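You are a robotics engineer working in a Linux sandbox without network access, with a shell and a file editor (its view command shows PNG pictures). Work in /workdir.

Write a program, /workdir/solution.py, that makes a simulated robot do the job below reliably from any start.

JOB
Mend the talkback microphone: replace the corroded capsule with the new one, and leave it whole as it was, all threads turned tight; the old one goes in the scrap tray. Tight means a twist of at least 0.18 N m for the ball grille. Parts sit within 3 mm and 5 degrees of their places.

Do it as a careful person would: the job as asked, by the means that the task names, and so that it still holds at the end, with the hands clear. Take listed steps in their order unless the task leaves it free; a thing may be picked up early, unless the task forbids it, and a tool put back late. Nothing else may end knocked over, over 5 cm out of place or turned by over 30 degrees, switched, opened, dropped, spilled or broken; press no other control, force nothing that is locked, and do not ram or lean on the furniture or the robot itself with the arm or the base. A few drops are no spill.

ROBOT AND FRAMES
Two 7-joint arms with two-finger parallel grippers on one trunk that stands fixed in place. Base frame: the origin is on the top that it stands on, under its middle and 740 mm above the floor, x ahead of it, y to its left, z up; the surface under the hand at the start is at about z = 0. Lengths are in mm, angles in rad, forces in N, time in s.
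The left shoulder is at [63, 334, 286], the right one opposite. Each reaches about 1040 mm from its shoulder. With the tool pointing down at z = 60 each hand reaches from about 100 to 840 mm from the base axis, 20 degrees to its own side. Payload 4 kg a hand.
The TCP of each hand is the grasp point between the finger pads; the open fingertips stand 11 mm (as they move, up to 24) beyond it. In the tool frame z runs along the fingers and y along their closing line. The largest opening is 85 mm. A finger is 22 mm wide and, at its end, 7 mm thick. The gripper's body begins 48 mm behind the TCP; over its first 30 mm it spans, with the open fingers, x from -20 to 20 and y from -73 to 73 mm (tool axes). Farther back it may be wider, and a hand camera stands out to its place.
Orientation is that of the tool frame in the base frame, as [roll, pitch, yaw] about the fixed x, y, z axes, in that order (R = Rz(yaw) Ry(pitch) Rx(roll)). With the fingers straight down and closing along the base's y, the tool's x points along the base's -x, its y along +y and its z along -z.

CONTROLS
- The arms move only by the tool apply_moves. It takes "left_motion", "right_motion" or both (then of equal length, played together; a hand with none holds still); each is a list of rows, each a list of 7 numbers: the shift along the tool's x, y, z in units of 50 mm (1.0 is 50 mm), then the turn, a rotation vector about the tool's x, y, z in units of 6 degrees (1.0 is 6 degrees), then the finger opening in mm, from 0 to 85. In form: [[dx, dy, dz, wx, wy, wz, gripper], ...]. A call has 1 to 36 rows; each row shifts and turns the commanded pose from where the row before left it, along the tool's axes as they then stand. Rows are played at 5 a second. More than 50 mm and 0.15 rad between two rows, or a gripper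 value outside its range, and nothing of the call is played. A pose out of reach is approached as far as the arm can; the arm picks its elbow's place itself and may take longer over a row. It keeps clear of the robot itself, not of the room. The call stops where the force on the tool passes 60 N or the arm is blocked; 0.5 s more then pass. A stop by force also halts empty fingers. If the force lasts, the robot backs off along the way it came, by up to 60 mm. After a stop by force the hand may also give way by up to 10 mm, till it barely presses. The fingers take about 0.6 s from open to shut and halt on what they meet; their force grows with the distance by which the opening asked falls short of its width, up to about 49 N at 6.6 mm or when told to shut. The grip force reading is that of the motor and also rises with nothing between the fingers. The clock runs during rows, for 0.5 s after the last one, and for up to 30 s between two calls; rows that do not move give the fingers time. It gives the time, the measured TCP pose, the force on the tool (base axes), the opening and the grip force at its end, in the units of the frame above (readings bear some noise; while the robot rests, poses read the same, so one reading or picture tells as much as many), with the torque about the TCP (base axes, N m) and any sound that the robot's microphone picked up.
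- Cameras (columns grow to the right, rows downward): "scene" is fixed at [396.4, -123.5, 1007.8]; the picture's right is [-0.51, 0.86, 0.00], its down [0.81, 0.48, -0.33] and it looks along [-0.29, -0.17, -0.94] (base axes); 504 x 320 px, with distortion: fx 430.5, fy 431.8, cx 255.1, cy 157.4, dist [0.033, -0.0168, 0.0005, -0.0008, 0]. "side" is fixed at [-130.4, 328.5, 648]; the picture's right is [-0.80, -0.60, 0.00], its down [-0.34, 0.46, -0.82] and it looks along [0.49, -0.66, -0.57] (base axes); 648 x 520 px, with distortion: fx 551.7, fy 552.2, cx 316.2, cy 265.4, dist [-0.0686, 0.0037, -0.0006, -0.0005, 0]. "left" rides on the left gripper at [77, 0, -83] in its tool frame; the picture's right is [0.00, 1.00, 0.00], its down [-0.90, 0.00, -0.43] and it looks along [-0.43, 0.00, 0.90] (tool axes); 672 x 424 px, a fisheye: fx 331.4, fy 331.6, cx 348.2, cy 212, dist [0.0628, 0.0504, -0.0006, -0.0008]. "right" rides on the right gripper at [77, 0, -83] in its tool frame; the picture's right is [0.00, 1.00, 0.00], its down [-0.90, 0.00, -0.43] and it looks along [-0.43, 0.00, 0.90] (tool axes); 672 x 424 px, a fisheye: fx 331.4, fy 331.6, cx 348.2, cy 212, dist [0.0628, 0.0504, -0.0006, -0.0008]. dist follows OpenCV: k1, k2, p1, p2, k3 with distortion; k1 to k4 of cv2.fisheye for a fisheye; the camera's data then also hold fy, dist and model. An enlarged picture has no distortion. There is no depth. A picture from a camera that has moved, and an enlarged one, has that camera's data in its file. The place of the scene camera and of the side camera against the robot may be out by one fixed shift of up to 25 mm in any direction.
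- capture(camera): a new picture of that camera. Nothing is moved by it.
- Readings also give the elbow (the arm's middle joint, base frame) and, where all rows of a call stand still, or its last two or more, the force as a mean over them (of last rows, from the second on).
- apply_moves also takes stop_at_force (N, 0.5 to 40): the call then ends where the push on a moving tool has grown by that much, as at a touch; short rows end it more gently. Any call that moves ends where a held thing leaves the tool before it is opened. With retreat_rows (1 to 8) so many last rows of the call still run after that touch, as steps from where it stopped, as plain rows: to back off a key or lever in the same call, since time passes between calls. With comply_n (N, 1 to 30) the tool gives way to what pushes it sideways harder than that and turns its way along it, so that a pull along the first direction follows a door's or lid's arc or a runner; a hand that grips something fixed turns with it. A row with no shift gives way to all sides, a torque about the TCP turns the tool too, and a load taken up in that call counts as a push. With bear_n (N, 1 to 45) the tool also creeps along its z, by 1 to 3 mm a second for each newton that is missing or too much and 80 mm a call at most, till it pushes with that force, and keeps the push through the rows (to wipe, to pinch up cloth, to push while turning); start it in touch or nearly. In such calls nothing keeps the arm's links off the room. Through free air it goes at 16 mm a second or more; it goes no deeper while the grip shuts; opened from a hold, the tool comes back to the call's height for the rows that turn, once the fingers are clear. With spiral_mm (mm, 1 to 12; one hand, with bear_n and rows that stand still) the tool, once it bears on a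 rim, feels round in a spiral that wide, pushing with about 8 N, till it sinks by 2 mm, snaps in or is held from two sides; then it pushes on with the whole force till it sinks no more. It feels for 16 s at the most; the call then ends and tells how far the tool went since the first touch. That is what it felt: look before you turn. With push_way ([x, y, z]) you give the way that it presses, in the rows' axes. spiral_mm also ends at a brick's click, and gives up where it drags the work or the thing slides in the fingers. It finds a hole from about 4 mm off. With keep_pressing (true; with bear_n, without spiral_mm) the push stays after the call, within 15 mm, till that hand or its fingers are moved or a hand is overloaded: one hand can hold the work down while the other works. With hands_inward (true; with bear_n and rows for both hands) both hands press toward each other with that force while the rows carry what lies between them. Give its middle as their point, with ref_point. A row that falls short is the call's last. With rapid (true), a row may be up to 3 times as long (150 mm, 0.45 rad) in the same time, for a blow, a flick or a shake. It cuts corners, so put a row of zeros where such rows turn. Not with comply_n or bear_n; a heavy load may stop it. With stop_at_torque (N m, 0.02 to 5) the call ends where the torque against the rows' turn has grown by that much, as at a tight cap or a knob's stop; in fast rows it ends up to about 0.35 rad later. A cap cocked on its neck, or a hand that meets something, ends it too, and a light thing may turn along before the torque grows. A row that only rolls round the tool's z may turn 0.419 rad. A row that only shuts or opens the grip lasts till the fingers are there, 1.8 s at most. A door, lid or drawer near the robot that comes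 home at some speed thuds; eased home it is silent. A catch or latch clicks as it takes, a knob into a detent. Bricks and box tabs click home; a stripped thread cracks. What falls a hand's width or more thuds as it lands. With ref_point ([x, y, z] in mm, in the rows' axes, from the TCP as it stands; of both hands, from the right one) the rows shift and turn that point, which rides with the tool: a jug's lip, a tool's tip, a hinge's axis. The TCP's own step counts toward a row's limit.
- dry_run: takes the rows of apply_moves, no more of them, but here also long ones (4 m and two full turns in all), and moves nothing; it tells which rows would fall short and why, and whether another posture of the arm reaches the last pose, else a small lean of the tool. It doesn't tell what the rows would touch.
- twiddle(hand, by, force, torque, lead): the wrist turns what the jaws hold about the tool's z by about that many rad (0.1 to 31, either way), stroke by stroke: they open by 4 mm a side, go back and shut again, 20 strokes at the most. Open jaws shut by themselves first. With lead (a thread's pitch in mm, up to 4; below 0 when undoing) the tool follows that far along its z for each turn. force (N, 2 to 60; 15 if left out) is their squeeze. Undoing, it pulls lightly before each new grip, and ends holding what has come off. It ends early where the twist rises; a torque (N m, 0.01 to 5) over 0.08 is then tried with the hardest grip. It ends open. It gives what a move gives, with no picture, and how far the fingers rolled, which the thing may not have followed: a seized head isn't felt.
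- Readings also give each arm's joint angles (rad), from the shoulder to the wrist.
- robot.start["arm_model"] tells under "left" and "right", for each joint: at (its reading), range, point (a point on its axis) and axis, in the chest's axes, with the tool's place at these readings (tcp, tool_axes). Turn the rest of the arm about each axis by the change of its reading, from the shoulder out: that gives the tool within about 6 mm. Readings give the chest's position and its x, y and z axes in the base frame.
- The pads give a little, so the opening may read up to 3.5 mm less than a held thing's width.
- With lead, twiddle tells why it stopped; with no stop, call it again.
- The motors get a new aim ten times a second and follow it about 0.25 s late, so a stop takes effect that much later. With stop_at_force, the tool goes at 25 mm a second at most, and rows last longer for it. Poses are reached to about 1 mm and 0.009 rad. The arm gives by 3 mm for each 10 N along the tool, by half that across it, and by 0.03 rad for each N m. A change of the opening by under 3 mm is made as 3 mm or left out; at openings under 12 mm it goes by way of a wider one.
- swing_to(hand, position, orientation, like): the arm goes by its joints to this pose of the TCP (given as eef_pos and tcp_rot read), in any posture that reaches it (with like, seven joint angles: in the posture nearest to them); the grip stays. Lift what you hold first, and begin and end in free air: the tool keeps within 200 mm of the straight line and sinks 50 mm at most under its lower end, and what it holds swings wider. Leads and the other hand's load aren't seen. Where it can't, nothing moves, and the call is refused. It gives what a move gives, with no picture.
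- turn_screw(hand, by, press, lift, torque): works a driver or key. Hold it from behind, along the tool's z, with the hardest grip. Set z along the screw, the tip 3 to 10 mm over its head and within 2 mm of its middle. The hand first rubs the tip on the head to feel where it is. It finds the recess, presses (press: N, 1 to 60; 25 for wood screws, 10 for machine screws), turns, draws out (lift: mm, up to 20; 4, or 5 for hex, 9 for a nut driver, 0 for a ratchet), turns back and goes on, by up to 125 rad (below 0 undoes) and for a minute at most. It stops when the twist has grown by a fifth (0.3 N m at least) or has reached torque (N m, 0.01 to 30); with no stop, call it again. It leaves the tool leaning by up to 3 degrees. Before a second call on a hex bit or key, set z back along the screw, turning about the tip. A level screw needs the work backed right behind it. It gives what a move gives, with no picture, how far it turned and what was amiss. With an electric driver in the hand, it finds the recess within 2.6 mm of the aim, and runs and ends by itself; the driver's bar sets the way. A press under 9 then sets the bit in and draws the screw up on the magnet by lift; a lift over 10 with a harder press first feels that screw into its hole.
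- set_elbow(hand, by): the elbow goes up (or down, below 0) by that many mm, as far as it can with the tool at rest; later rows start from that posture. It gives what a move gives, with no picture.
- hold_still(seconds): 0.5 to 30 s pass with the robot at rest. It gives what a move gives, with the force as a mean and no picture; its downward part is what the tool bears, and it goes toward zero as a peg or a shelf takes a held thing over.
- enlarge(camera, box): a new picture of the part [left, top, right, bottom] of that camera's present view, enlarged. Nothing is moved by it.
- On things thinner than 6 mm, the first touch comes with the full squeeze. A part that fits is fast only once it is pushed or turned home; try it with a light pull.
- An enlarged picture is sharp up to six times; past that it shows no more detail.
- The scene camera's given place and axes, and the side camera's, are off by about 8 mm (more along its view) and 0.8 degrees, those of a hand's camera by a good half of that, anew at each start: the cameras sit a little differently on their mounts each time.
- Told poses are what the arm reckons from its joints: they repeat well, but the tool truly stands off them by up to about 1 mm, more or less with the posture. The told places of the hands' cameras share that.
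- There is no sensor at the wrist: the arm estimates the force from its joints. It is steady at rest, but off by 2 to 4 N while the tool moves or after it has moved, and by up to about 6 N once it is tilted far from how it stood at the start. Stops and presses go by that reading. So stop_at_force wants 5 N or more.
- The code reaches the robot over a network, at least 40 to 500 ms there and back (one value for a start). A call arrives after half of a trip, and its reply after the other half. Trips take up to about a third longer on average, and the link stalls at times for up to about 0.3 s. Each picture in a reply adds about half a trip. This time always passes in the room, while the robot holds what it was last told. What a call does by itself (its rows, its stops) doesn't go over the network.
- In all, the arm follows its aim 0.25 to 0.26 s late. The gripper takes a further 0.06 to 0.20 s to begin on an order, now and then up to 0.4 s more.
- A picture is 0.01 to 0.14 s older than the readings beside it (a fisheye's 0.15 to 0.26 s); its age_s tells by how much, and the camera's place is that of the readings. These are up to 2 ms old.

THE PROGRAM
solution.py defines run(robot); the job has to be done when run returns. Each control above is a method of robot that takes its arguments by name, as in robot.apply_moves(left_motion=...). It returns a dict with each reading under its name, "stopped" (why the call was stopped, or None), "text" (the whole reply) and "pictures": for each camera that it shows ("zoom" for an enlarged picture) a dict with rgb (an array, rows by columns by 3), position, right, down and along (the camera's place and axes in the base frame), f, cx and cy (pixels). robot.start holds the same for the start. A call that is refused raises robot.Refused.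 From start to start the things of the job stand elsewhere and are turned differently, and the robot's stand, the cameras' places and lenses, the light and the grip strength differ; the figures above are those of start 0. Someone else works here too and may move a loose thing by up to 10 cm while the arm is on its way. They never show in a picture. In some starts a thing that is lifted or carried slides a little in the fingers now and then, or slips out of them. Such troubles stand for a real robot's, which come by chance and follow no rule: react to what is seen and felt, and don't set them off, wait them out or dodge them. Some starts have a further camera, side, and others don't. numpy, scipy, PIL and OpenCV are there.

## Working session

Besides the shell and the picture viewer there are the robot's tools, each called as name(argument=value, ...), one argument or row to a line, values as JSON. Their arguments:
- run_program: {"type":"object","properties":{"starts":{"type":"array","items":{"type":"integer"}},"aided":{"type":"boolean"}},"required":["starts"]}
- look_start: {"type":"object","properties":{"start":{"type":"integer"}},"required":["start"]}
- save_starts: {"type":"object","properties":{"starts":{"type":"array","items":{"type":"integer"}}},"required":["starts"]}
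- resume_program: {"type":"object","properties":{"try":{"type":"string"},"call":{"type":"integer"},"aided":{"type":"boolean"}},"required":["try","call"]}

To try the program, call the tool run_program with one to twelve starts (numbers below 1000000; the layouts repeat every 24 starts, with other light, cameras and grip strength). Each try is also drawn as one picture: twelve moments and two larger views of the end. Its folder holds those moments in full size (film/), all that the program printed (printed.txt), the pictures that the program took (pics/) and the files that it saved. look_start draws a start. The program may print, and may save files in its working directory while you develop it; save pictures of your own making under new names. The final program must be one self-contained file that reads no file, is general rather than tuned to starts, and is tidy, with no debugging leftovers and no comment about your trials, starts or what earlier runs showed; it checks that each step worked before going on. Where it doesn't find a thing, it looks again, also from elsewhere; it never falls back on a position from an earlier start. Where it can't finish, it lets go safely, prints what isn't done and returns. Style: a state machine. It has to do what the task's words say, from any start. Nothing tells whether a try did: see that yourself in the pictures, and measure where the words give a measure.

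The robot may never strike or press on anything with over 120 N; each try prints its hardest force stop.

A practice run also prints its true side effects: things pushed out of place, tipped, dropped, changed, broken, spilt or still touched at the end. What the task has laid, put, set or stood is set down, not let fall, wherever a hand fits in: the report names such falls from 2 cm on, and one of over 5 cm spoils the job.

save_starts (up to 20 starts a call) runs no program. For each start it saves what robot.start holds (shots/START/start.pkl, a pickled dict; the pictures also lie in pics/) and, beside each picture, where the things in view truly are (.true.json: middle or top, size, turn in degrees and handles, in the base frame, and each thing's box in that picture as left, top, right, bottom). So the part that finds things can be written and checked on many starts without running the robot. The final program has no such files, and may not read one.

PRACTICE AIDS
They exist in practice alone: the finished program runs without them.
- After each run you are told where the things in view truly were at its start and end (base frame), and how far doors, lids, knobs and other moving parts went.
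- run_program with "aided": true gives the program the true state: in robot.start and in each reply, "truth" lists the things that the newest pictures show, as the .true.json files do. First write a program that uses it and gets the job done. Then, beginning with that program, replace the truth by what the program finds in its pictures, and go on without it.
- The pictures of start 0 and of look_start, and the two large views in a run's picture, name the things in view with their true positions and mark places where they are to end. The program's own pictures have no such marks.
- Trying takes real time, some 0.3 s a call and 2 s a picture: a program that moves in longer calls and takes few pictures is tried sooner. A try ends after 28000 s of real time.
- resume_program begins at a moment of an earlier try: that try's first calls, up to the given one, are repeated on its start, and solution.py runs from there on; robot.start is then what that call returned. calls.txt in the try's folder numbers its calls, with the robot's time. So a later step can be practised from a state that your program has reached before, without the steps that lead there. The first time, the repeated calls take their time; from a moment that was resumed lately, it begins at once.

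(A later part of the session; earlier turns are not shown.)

run_program(
  starts=[136,137,138,139,140,141,142,143,144,145,147,150],
)

```text
start 136: the program ran to its end; ended at 782 s after 470 calls; force stops 0; side effects: none; picture: runs/036_start136/film.png
truly, at the start (base frame, mm): new capsule middle [241.0, 551.0, 12.0], turned -153.0 degrees; ball grille middle [255.0, 250.0, 156.0], turned -90.0 degrees; scrap top [211.0, 59.0, 4.0], turned -101.0 degrees; green patch plug middle [380.0, 635.0, 7.0], turned -178.0 degrees; polishing cloth middle [699.0, 697.0, 121.0], its own corners [[784.0, 813.0, 121.0], [588.0, 784.0, 121.0], [616.0, 588.0, 121.0], [811.0, 616.0, 121.0]], 100% lying open; maple block middle [660.0, -40.0, 135.0], turned 90.0 degrees; green patch plug middle [340.0, 635.0, 7.0], turned -178.0 degrees; blue patch plug middle [380.0, -136.0, 7.0], turned 2.0 degrees; blue patch plug middle [340.0, -136.0, 7.0], turned 2.0 degrees; purple patch plug middle [420.0, -136.0, 7.0], turned 2.0 degrees; scrap tray middle [211.0, 59.0, 13.0], turned -101.0 degrees; yellow patch plug middle [300.0, -136.0, 7.0], turned 2.0 degrees; microphone leaflet middle [428.0, 293.0, 143.0], turned -91.0 degrees; purple patch plug middle [460.0, -136.0, 7.0], turned 2.0 degrees; red patch plug middle [300.0, 635.0, 7.0], turned -178.0 degrees; yellow patch plug middle [260.0, -136.0, 7.0], turned 2.0 degrees
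truly, at the end (base frame, mm): new capsule middle [255.0, 250.0, 146.0], turned 80.0 degrees; ball grille middle [255.0, 250.0, 156.0], turned 2.0 degrees; corroded capsule middle [212.0, 61.0, 21.0], turned -94.0 degrees; scrap top [211.0, 59.0, 4.0], turned -101.0 degrees; red patch plug middle [260.0, 635.0, 7.0], turned -178.0 degrees
truly, parts that move: middle fret slides from 0 (shut) to 2 (open) mm: 0 at the start, 0 to 0 on the way, 0 at the end; fret press lever turns from 0 (shut) to 100 (open) degrees: -0 at the start, -0 to -0 on the way, -0 at the end; fret press ram slides from 0 (shut) to 25 (open) mm: 0 at the start, 0 to 0 on the way, 0 at the end
The microphone is mended.

start 137: the program ran to its end; ended at 964 s after 542 calls; force stops 0; side effects: none; picture: runs/036_start137/film.png
truly, at the start (base frame, mm): new capsule middle [236.0, 522.0, 12.0], turned 172.0 degrees; ball grille middle [255.0, 250.0, 156.0], turned -90.0 degrees; scrap top [206.0, 52.0, 4.0], turned -70.0 degrees; fret press lever middle [700.0, 340.0, 470.0], turned to -0.0 degrees (shut 0.0, open 100.0); middle fret middle [565.0, 300.0, 146.0], slid to 0.0 (shut 0.0, open 2.0); microphone leaflet middle [413.0, 225.0, 143.0], turned -88.0 degrees; guitar neck middle [565.0, 300.0, 133.0], turned 90.0 degrees; maple block middle [660.0, -40.0, 135.0], turned 90.0 degrees; blue patch plug middle [380.0, -136.0, 7.0], turned 2.0 degrees; fret press ram middle [731.0, 300.0, 271.0], slid to 0.0 (shut 0.0, open 25.0); blue patch plug middle [340.0, -136.0, 7.0], turned 2.0 degrees; purple patch plug middle [420.0, -136.0, 7.0], turned 2.0 degrees; yellow patch plug middle [300.0, -136.0, 7.0], turned 2.0 degrees; purple patch plug middle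 [460.0, -136.0, 7.0], turned 2.0 degrees; scrap tray middle [206.0, 52.0, 13.0], turned -70.0 degrees; yellow patch plug middle [260.0, -136.0, 7.0], turned 2.0 degrees
truly, at the end (base frame, mm): new capsule middle [256.0, 249.0, 146.0], turned 100.0 degrees; ball grille middle [256.0, 249.0, 156.0], turned 1.0 degrees; corroded capsule middle [204.0, 53.0, 21.0], turned -95.0 degrees; scrap top [207.0, 52.0, 4.0], turned -70.0 degrees; red patch plug middle [260.0, 635.0, 7.0], turned -178.0 degrees
truly, parts that move: fret press lever turns from 0 (shut) to 100 (open) degrees: -0 at the start, -0 to -0 on the way, -0 at the end; middle fret slides from 0 (shut) to 2 (open) mm: 0 at the start, 0 to 0 on the way, 0 at the end; fret press ram slides from 0 (shut) to 25 (open) mm: 0 at the start, 0 to 0 on the way, 0 at the end
The microphone is mended.

start 138: the program ran to its end; ended at 821 s after 490 calls; force stops 0; side effects: none; picture: runs/036_start138/film.png
truly, at the start (base frame, mm): new capsule middle [321.0, 464.0, 12.0], turned 38.0 degrees; ball grille middle [255.0, 250.0, 156.0], turned -90.0 degrees; scrap top [236.0, 56.0, 4.0], turned -98.0 degrees; microphone leaflet middle [434.0, 250.0, 143.0], turned -90.0 degrees; scrap tray middle [236.0, 56.0, 13.0], turned -98.0 degrees; guitar neck middle [565.0, 300.0, 133.0], turned 90.0 degrees; maple block middle [660.0, -40.0, 135.0], turned 90.0 degrees; blue patch plug middle [380.0, -135.0, 7.0], turned 2.0 degrees; blue patch plug middle [340.0, -135.0, 7.0], turned 2.0 degrees; purple patch plug middle [420.0, -135.0, 7.0], turned 2.0 degrees; yellow patch plug middle [300.0, -135.0, 7.0], turned 2.0 degrees; purple patch plug middle [460.0, -135.0, 7.0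], turned 2.0 degrees; green patch plug middle [380.0, 635.0, 7.0], turned -178.0 degrees; green patch plug middle [340.0, 635.0, 7.0], turned -178.0 degrees; capsule board middle [237.0, 443.0, 7.0], turned -74.0 degrees; yellow patch plug middle [260.0, -135.0, 7.0], turned 2.0 degrees
truly, at the end (base frame, mm): new capsule middle [255.0, 251.0, 146.0], turned 79.0 degrees; ball grille middle [255.0, 251.0, 156.0], turned -42.0 degrees; corroded capsule middle [239.0, 57.0, 21.0], turned -125.0 degrees; scrap top [236.0, 56.0, 4.0], turned -98.0 degrees; red patch plug middle [260.0, 635.0, 7.0], turned -178.0 degrees
truly, parts that move: fret press lever turns from 0 (shut) to 100 (open) degrees: -0 at the start, -0 to -0 on the way, -0 at the end; fret press ram slides from 0 (shut) to 25 (open) mm: 0 at the start, 0 to 0 on the way, 0 at the end
The microphone is mended.

start 139: the program ran to its end; ended at 1411 s after 882 calls; force stops 0; side effects: none; picture: runs/036_start139/film.png
truly, at the start (base frame, mm): new capsule middle [320.0, 464.0, 12.0], turned 169.0 degrees; ball grille middle [255.0, 250.0, 156.0], turned -90.0 degrees; scrap top [233.0, 55.0, 4.0], turned -88.0 degrees; maple block middle [660.0, -40.0, 135.0], turned 90.0 degrees; middle fret middle [565.0, 300.0, 146.0], slid to 0.0 (shut 0.0, open 2.0); guitar neck middle [565.0, 300.0, 133.0], turned 90.0 degrees; microphone leaflet middle [430.0, 266.0, 143.0], turned -91.0 degrees; fret press lever middle [700.0, 340.0, 470.0], turned to -0.0 degrees (shut 0.0, open 100.0); fret press ram middle [731.0, 300.0, 271.0], slid to 0.0 (shut 0.0, open 25.0); green patch plug middle [380.0, 635.0, 7.0], turned -178.0 degrees; capsule board middle [237.0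, 441.0, 7.0], turned -81.0 degrees; green patch plug middle [340.0, 635.0, 7.0], turned -178.0 degrees; purple patch plug middle [460.0, -136.0, 7.0], turned 2.0 degrees; purple patch plug middle [420.0, -136.0, 7.0], turned 2.0 degrees; red patch plug middle [300.0, 635.0, 7.0], turned -178.0 degrees; blue patch plug middle [380.0, -136.0, 7.0], turned 2.0 degrees
truly, at the end (base frame, mm): new capsule middle [255.0, 250.0, 146.0], turned 89.0 degrees; ball grille middle [255.0, 250.0, 156.0], turned -17.0 degrees; corroded capsule middle [235.0, 57.0, 21.0], turned -95.0 degrees; scrap top [233.0, 55.0, 4.0], turned -88.0 degrees; red patch plug middle [260.0, 635.0, 7.0], turned -178.0 degrees
truly, parts that move: middle fret slides from 0 (shut) to 2 (open) mm: 0 at the start, 0 to 0 on the way, 0 at the end; fret press lever turns from 0 (shut) to 100 (open) degrees: -0 at the start, -0 to -0 on the way, -0 at the end; fret press ram slides from 0 (shut) to 25 (open) mm: 0 at the start, 0 to 0 on the way, 0 at the end
INSERT: the part does not go into its seat
FETCH_GRILLE: the ball grille is no longer in its place
The microphone is mended.

start 140: the program ran to its end; ended at 725 s after 465 calls; force stops 0; side effects: none; picture: runs/036_start140/film.png
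truly, at the start (base frame, mm): new capsule middle [193.0, 553.0, 12.0], turned 50.0 degrees; ball grille middle [255.0, 250.0, 156.0], turned -90.0 degrees; scrap top [241.0, 43.0, 4.0], turned -61.0 degrees; scrap tray middle [241.0, 43.0, 13.0], turned -61.0 degrees; maple block middle [660.0, -40.0, 135.0], turned 90.0 degrees; guitar neck middle [565.0, 300.0, 133.0], turned 90.0 degrees; blue patch plug middle [380.0, -136.0, 7.0], turned 2.0 degrees; blue patch plug middle [340.0, -136.0, 7.0], turned 2.0 degrees; purple patch plug middle [420.0, -136.0, 7.0], turned 2.0 degrees; yellow patch plug middle [300.0, -136.0, 7.0], turned 2.0 degrees; talkback microphone middle [255.0, 250.0, 68.0], turned -90.0 degrees; purple patch plug middle [460.0, -136.0, 7.0], turned 2.0 degrees; microphone leaflet middle [430.0, 355.0, 143.0], turned -90.0 degrees; yellow patch plug middle [260.0, -136.0, 7.0], turned 2.0 degrees; red patch plug middle [260.0, 635.0, 7.0], turned -178.0 degrees; red patch plug middle [300.0, 635.0, 7.0], turned -178.0 degrees
truly, at the end (base frame, mm): new capsule middle [254.0, 251.0, 146.0], turned 71.0 degrees; ball grille middle [254.0, 251.0, 156.0], turned -10.0 degrees; corroded capsule middle [240.0, 46.0, 21.0], turned -94.0 degrees; scrap top [241.0, 43.0, 4.0], turned -61.0 degrees; red patch plug middle [260.0, 635.0, 7.0], turned -178.0 degrees
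truly, parts that move: fret press lever turns from 0 (shut) to 100 (open) degrees: -0 at the start, -0 to -0 on the way, -0 at the end; fret press ram slides from 0 (shut) to 25 (open) mm: 0 at the start, 0 to 0 on the way, 0 at the end
The microphone is mended.

start 141: the program ran to its end; ended at 745 s after 468 calls; force stops 0; side effects: none; picture: runs/036_start141/film.png
truly, at the start (base frame, mm): new capsule middle [191.0, 460.0, 12.0], turned -167.0 degrees; ball grille middle [255.0, 250.0, 156.0], turned -90.0 degrees; scrap top [237.0, 59.0, 4.0], turned -93.0 degrees; maple block middle [660.0, -40.0, 135.0], turned 90.0 degrees; microphone leaflet middle [419.0, 252.0, 143.0], turned -90.0 degrees; middle fret middle [565.0, 300.0, 146.0], slid to 0.0 (shut 0.0, open 2.0); guitar neck middle [565.0, 300.0, 133.0], turned 90.0 degrees; fret press ram middle [731.0, 300.0, 271.0], slid to 0.0 (shut 0.0, open 25.0); fret press lever middle [700.0, 340.0, 470.0], turned to -0.0 degrees (shut 0.0, open 100.0); purple patch plug middle [460.0, -135.0, 7.0], turned 2.0 degrees; purple patch plug middle [420.0, -135.0, 7.0], turned 2.0 degrees; blue patch plug middle [380.0, -135.0, 7.0], turned 2.0 degrees; blue patch plug middle [340.0, -135.0, 7.0], turned 2.0 degrees; scrap tray middle [237.0, 59.0, 13.0], turned -93.0 degrees; cork sanding block middle [810.0, -40.0, 135.0], turned 95.0 degrees; yellow patch plug middle [300.0, -135.0, 7.0], turned 2.0 degrees
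truly, at the end (base frame, mm): new capsule middle [258.0, 251.0, 146.0], turned 75.0 degrees; ball grille middle [258.0, 251.0, 156.0], turned -7.0 degrees; corroded capsule middle [237.0, 61.0, 21.0], turned -90.0 degrees; scrap top [237.0, 59.0, 4.0], turned -93.0 degrees; red patch plug middle [260.0, 635.0, 7.0], turned -178.0 degrees
truly, parts that move: middle fret slides from 0 (shut) to 2 (open) mm: 0 at the start, 0 to 0 on the way, 0 at the end; fret press ram slides from 0 (shut) to 25 (open) mm: 0 at the start, 0 to 0 on the way, 0 at the end; fret press lever turns from 0 (shut) to 100 (open) degrees: -0 at the start, -0 to -0 on the way, -0 at the end
The microphone is mended.

start 142: the program ran to its end; ended at 1413 s after 847 calls; force stops 0; side effects: none; picture: runs/036_start142/film.png
truly, at the start (base frame, mm): new capsule middle [307.0, 395.0, 12.0], turned 27.0 degrees; ball grille middle [255.0, 250.0, 156.0], turned -90.0 degrees; scrap top [193.0, 55.0, 4.0], turned -59.0 degrees; fret press lever middle [700.0, 340.0, 470.0], turned to -0.0 degrees (shut 0.0, open 100.0); middle fret middle [565.0, 300.0, 146.0], slid to 0.0 (shut 0.0, open 2.0); guitar neck middle [565.0, 300.0, 133.0], turned 90.0 degrees; microphone leaflet middle [428.0, 260.0, 143.0], turned -89.0 degrees; fret press ram middle [731.0, 300.0, 271.0], slid to 0.0 (shut 0.0, open 25.0); maple block middle [660.0, -40.0, 135.0], turned 90.0 degrees; blue patch plug middle [380.0, -136.0, 7.0], turned 2.0 degrees; blue patch plug middle [340.0, -136.0, 7.0], turned 2.0 degrees; purple patch plug middle [420.0, -136.0, 7.0], turned 2.0 degrees; yellow patch plug middle [300.0, -136.0, 7.0], turned 2.0 degrees; scrap tray middle [193.0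, 55.0, 13.0], turned -59.0 degrees; purple patch plug middle [460.0, -136.0, 7.0], turned 2.0 degrees; capsule board middle [257.0, 452.0, 7.0], turned -71.0 degrees
truly, at the end (base frame, mm): new capsule middle [255.0, 251.0, 146.0], turned 78.0 degrees; ball grille middle [255.0, 251.0, 156.0], turned 10.0 degrees; corroded capsule middle [191.0, 55.0, 21.0], turned -95.0 degrees; scrap top [193.0, 55.0, 4.0], turned -59.0 degrees; red patch plug middle [260.0, 635.0, 7.0], turned -178.0 degrees
truly, parts that move: fret press lever turns from 0 (shut) to 100 (open) degrees: -0 at the start, -0 to -0 on the way, -0 at the end; middle fret slides from 0 (shut) to 2 (open) mm: 0 at the start, 0 to 0 on the way, 0 at the end; fret press ram slides from 0 (shut) to 25 (open) mm: 0 at the start, 0 to 0 on the way, 0 at the end
COVER: the part does not go into its seat
The microphone is mended.

start 143: the program ran to its end; ended at 724 s after 462 calls; force stops 0; side effects: none; picture: runs/036_start143/film.png
truly, at the start (base frame, mm): new capsule middle [294.0, 544.0, 12.0], turned 1.0 degrees; ball grille middle [255.0, 250.0, 156.0], turned -90.0 degrees; scrap top [215.0, 55.0, 4.0], turned -70.0 degrees; middle fret middle [565.0, 300.0, 146.0], slid to 0.0 (shut 0.0, open 2.0); guitar neck middle [565.0, 300.0, 133.0], turned 90.0 degrees; fret press lever middle [700.0, 340.0, 470.0], turned to -0.0 degrees (shut 0.0, open 100.0); microphone leaflet middle [417.0, 222.0, 143.0], turned -91.0 degrees; fret press ram middle [731.0, 300.0, 271.0], slid to 0.0 (shut 0.0, open 25.0); maple block middle [660.0, -40.0, 135.0], turned 90.0 degrees; green patch plug middle [380.0, 635.0, 7.0], turned -178.0 degrees; green patch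 plug middle [340.0, 635.0, 7.0], turned -178.0 degrees; polishing cloth middle [699.0, 697.0, 121.0], its own corners [[784.0, 813.0, 121.0], [588.0, 784.0, 121.0], [616.0, 588.0, 121.0], [811.0, 616.0, 121.0]], 100% lying open; scrap tray middle [215.0, 55.0, 13.0], turned -70.0 degrees; blue patch plug middle [380.0, -136.0, 7.0], turned 2.0 degrees; blue patch plug middle [340.0, -136.0, 7.0], turned 2.0 degrees; capsule board middle [243.0, 444.0, 7.0], turned -76.0 degrees
truly, at the end (base frame, mm): new capsule middle [256.0, 250.0, 146.0], turned 83.0 degrees; ball grille middle [256.0, 250.0, 156.0], turned 1.0 degrees; corroded capsule middle [211.0, 55.0, 21.0], turned -93.0 degrees; scrap top [215.0, 55.0, 4.0], turned -70.0 degrees; red patch plug middle [260.0, 635.0, 7.0], turned -178.0 degrees
truly, parts that move: middle fret slides from 0 (shut) to 2 (open) mm: 0 at the start, 0 to 0 on the way, 0 at the end; fret press lever turns from 0 (shut) to 100 (open) degrees: -0 at the start, -0 to -0 on the way, -0 at the end; fret press ram slides from 0 (shut) to 25 (open) mm: 0 at the start, 0 to 0 on the way, 0 at the end
The microphone is mended.

start 144: the program ran to its end; ended at 848 s after 547 calls; force stops 0; side effects: none; picture: runs/036_start144/film.png
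truly, at the start (base frame, mm): new capsule middle [192.0, -8.0, 12.0], turned -13.0 degrees; ball grille middle [255.0, -250.0, 156.0], turned -90.0 degrees; scrap top [254.0, -442.0, 4.0], turned -102.0 degrees; fret press lever middle [700.0, -160.0, 470.0], turned to -0.0 degrees (shut 0.0, open 100.0); microphone leaflet middle [425.0, -352.0, 143.0], turned -87.0 degrees; guitar neck middle [565.0, -200.0, 133.0], turned 90.0 degrees; fret press ram middle [730.0, -200.0, 271.0], slid to 0.0 (shut 0.0, open 25.0); capsule board middle [283.0, -48.0, 7.0], turned -78.0 degrees; scrap tray middle [254.0, -442.0, 13.0], turned -102.0 degrees; talkback microphone middle [255.0, -250.0, 68.0], turned -90.0 degrees
truly, at the end (base frame, mm): new capsule middle [254.0, -250.0, 146.0], turned 136.0 degrees; ball grille middle [254.0, -250.0, 156.0], turned -23.0 degrees; corroded capsule middle [289.0, -437.0, 15.0], turned 158.0 degrees; scrap top [254.0, -443.0, 4.0], turned -102.0 degrees; yellow patch plug middle [260.0, -636.0, 7.0], turned 2.0 degrees
truly, parts that move: fret press lever turns from 0 (shut) to 100 (open) degrees: -0 at the start, -0 to -0 on the way, -0 at the end; fret press ram slides from 0 (shut) to 25 (open) mm: 0 at the start, 0 to 0 on the way, 0 at the end; middle fret slides from 0 (shut) to 2 (open) mm: 0 at the start, 0 to 0 on the way, 0 at the end
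The microphone is mended.

start 145: the program ran to its end; ended at 900 s after 503 calls; force stops 0; side effects: none; picture: runs/036_start145/film.png
truly, at the start (base frame, mm): new capsule middle [318.0, 430.0, 12.0], turned 73.0 degrees; ball grille middle [255.0, 250.0, 156.0], turned -90.0 degrees; scrap top [195.0, 54.0, 4.0], turned -123.0 degrees; microphone leaflet middle [432.0, 262.0, 143.0], turned -91.0 degrees; maple block middle [660.0, -40.0, 135.0], turned 90.0 degrees; scrap tray middle [195.0, 54.0, 13.0], turned -123.0 degrees; blue patch plug middle [380.0, -136.0, 7.0], turned 2.0 degrees; blue patch plug middle [340.0, -136.0, 7.0], turned 2.0 degrees; purple patch plug middle [420.0, -136.0, 7.0], turned 2.0 degrees; guitar neck middle [565.0, 300.0, 133.0], turned 90.0 degrees; yellow patch plug middle [300.0, -136.0, 7.0], turned 2.0 degrees; purple patch plug middle [460.0, -136.0, 7.0], turned 2.0 degrees; talkback microphone middle [255.0, 250.0, 68.0], turned -90.0 degrees; yellow patch plug middle [260.0, -136.0, 7.0], turned 2.0 degrees; fret press lever middle [700.0, 340.0, 470.0], turned to -0.0 degrees (shut 0.0, open 100.0); capsule board middle [214.0, 443.0, 7.0], turned -99.0 degrees
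truly, at the end (base frame, mm): new capsule middle [257.0, 250.0, 146.0], turned 65.0 degrees; ball grille middle [257.0, 250.0, 156.0], turned 8.0 degrees; corroded capsule middle [194.0, 54.0, 21.0], turned -125.0 degrees; scrap top [195.0, 54.0, 4.0], turned -123.0 degrees; red patch plug middle [260.0, 635.0, 7.0], turned -178.0 degrees
truly, parts that move: fret press lever turns from 0 (shut) to 100 (open) degrees: -0 at the start, -0 to -0 on the way, -0 at the end; fret press ram slides from 0 (shut) to 25 (open) mm: 0 at the start, 0 to 0 on the way, 0 at the end
The microphone is mended.

start 147: the program ran to its end; ended at 835 s after 527 calls; force stops 0; side effects: none; picture: runs/036_start147/film.png
truly, at the start (base frame, mm): new capsule middle [197.0, 270.0, 12.0], turned 2.0 degrees; ball grille middle [255.0, 150.0, 156.0], turned -90.0 degrees; scrap top [210.0, -46.0, 4.0], turned -85.0 degrees; microphone leaflet middle [430.0, 204.0, 143.0], turned -89.0 degrees; middle fret middle [565.0, 200.0, 146.0], slid to 0.0 (shut 0.0, open 2.0); guitar neck middle [565.0, 200.0, 133.0], turned 90.0 degrees; talkback microphone middle [255.0, 150.0, 68.0], turned -90.0 degrees; scrap tray middle [210.0, -46.0, 13.0], turned -85.0 degrees; green patch plug middle [380.0, 535.0, 7.0], turned -178.0 degrees; green patch plug middle [340.0, 535.0, 7.0], turned -178.0 degrees; maple block middle [660.0, -140.0, 135.0], turned 90.0 degrees; fret press ram middle [731.0, 200.0, 271.0], slid to 0.0 (shut 0.0, open 25.0); red patch plug middle [300.0, 535.0, 7.0], turned -178.0 degrees; fret press lever middle [700.0, 240.0, 470.0], turned to -0.0 degrees (shut 0.0, open 100.0); red patch plug middle [260.0, 535.0, 7.0], turned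 -178.0 degrees; polishing cloth middle [698.0, 597.0, 121.0], its own corners [[784.0, 713.0, 121.0], [588.0, 684.0, 121.0], [616.0, 488.0, 121.0], [811.0, 516.0, 121.0]], 100% lying open
truly, at the end (base frame, mm): new capsule middle [255.0, 150.0, 146.0], turned 4.0 degrees; ball grille middle [255.0, 150.0, 156.0], turned -42.0 degrees; corroded capsule middle [209.0, -47.0, 21.0], turned -94.0 degrees; scrap top [210.0, -46.0, 4.0], turned -85.0 degrees
truly, parts that move: middle fret slides from 0 (shut) to 2 (open) mm: 0 at the start, 0 to 0 on the way, 0 at the end; fret press ram slides from 0 (shut) to 25 (open) mm: 0 at the start, 0 to 0 on the way, 0 at the end; fret press lever turns from 0 (shut) to 100 (open) degrees: -0 at the start, -0 to -0 on the way, -0 at the end
FETCH_NEW: the right hand has lost its load
The microphone is mended.

start 150: the program ran to its end; ended at 889 s after 604 calls; force stops 0; side effects: none; picture: runs/036_start150/film.png
truly, at the start (base frame, mm): new capsule middle [226.0, 326.0, 12.0], turned 29.0 degrees; ball grille middle [205.0, 200.0, 156.0], turned -90.0 degrees; scrap top [163.0, 1.0, 4.0], turned -113.0 degrees; microphone leaflet middle [365.0, 220.0, 143.0], turned -87.0 degrees; middle fret middle [515.0, 250.0, 146.0], slid to 0.0 (shut 0.0, open 2.0); guitar neck middle [515.0, 250.0, 133.0], turned 90.0 degrees; polishing cloth middle [648.0, 647.0, 121.0], its own corners [[733.0, 763.0, 121.0], [538.0, 735.0, 121.0], [566.0, 538.0, 121.0], [761.0, 566.0, 121.0]], 100% lying open; maple block middle [610.0, -90.0, 135.0], turned 90.0 degrees; fret press lever middle [650.0, 290.0, 470.0], turned to -0.0 degrees (shut 0.0, open 100.0); talkback microphone middle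 [205.0, 200.0, 68.0], turned -90.0 degrees; green patch plug middle [330.0, 585.0, 7.0], turned -178.0 degrees; scrap tray middle [163.0, 1.0, 13.0], turned -113.0 degrees; fret press ram middle [681.0, 250.0, 271.0], slid to 0.0 (shut 0.0, open 25.0); green patch plug middle [290.0, 585.0, 7.0], turned -178.0 degrees; purple patch plug middle [370.0, -185.0, 7.0], turned 2.0 degrees; purple patch plug middle [410.0, -185.0, 7.0], turned 2.0 degrees
truly, at the end (base frame, mm): new capsule middle [205.0, 200.0, 146.0], turned -61.0 degrees; ball grille middle [205.0, 200.0, 156.0], turned 49.0 degrees; corroded capsule middle [164.0, 3.0, 21.0], turned -108.0 degrees; scrap top [163.0, 1.0, 4.0], turned -113.0 degrees; red patch plug middle [210.0, 585.0, 7.0], turned -178.0 degrees; red patch lead middle [230.0, 709.0, 3.0]; red patch plug middle [250.0, 585.0, 7.0], turned -178.0 degrees
truly, parts that move: middle fret slides from 0 (shut) to 2 (open) mm: 0 at the start, 0 to 0 on the way, 0 at the end; fret press lever turns from 0 (shut) to 100 (open) degrees: -0 at the start, -0 to -0 on the way, -0 at the end; fret press ram slides from 0 (shut) to 25 (open) mm: 0 at the start, 0 to 0 on the way, 0 at the end
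COVER: the ball grille sits askew in the fingers
The microphone is mended.
```

```bash
cd /workdir; cat src/*.py | cmp - solution.py && echo same; wc -l solution.py; ls runs | tail -30
```

```text
same
1718 solution.py
032_start74
032_start76
032_start80
032_start82
032_start93
033_start102
033_start113
033_start114
033_start116
033_start120
033_start71
033_start74
033_start82
034_start121
034_start122
034_start123
034_start74
035_start123
036_start136
036_start137
036_start138
036_start139
036_start140
036_start141
036_start142
036_start143
036_start144
036_start145
036_start147
036_start150
```

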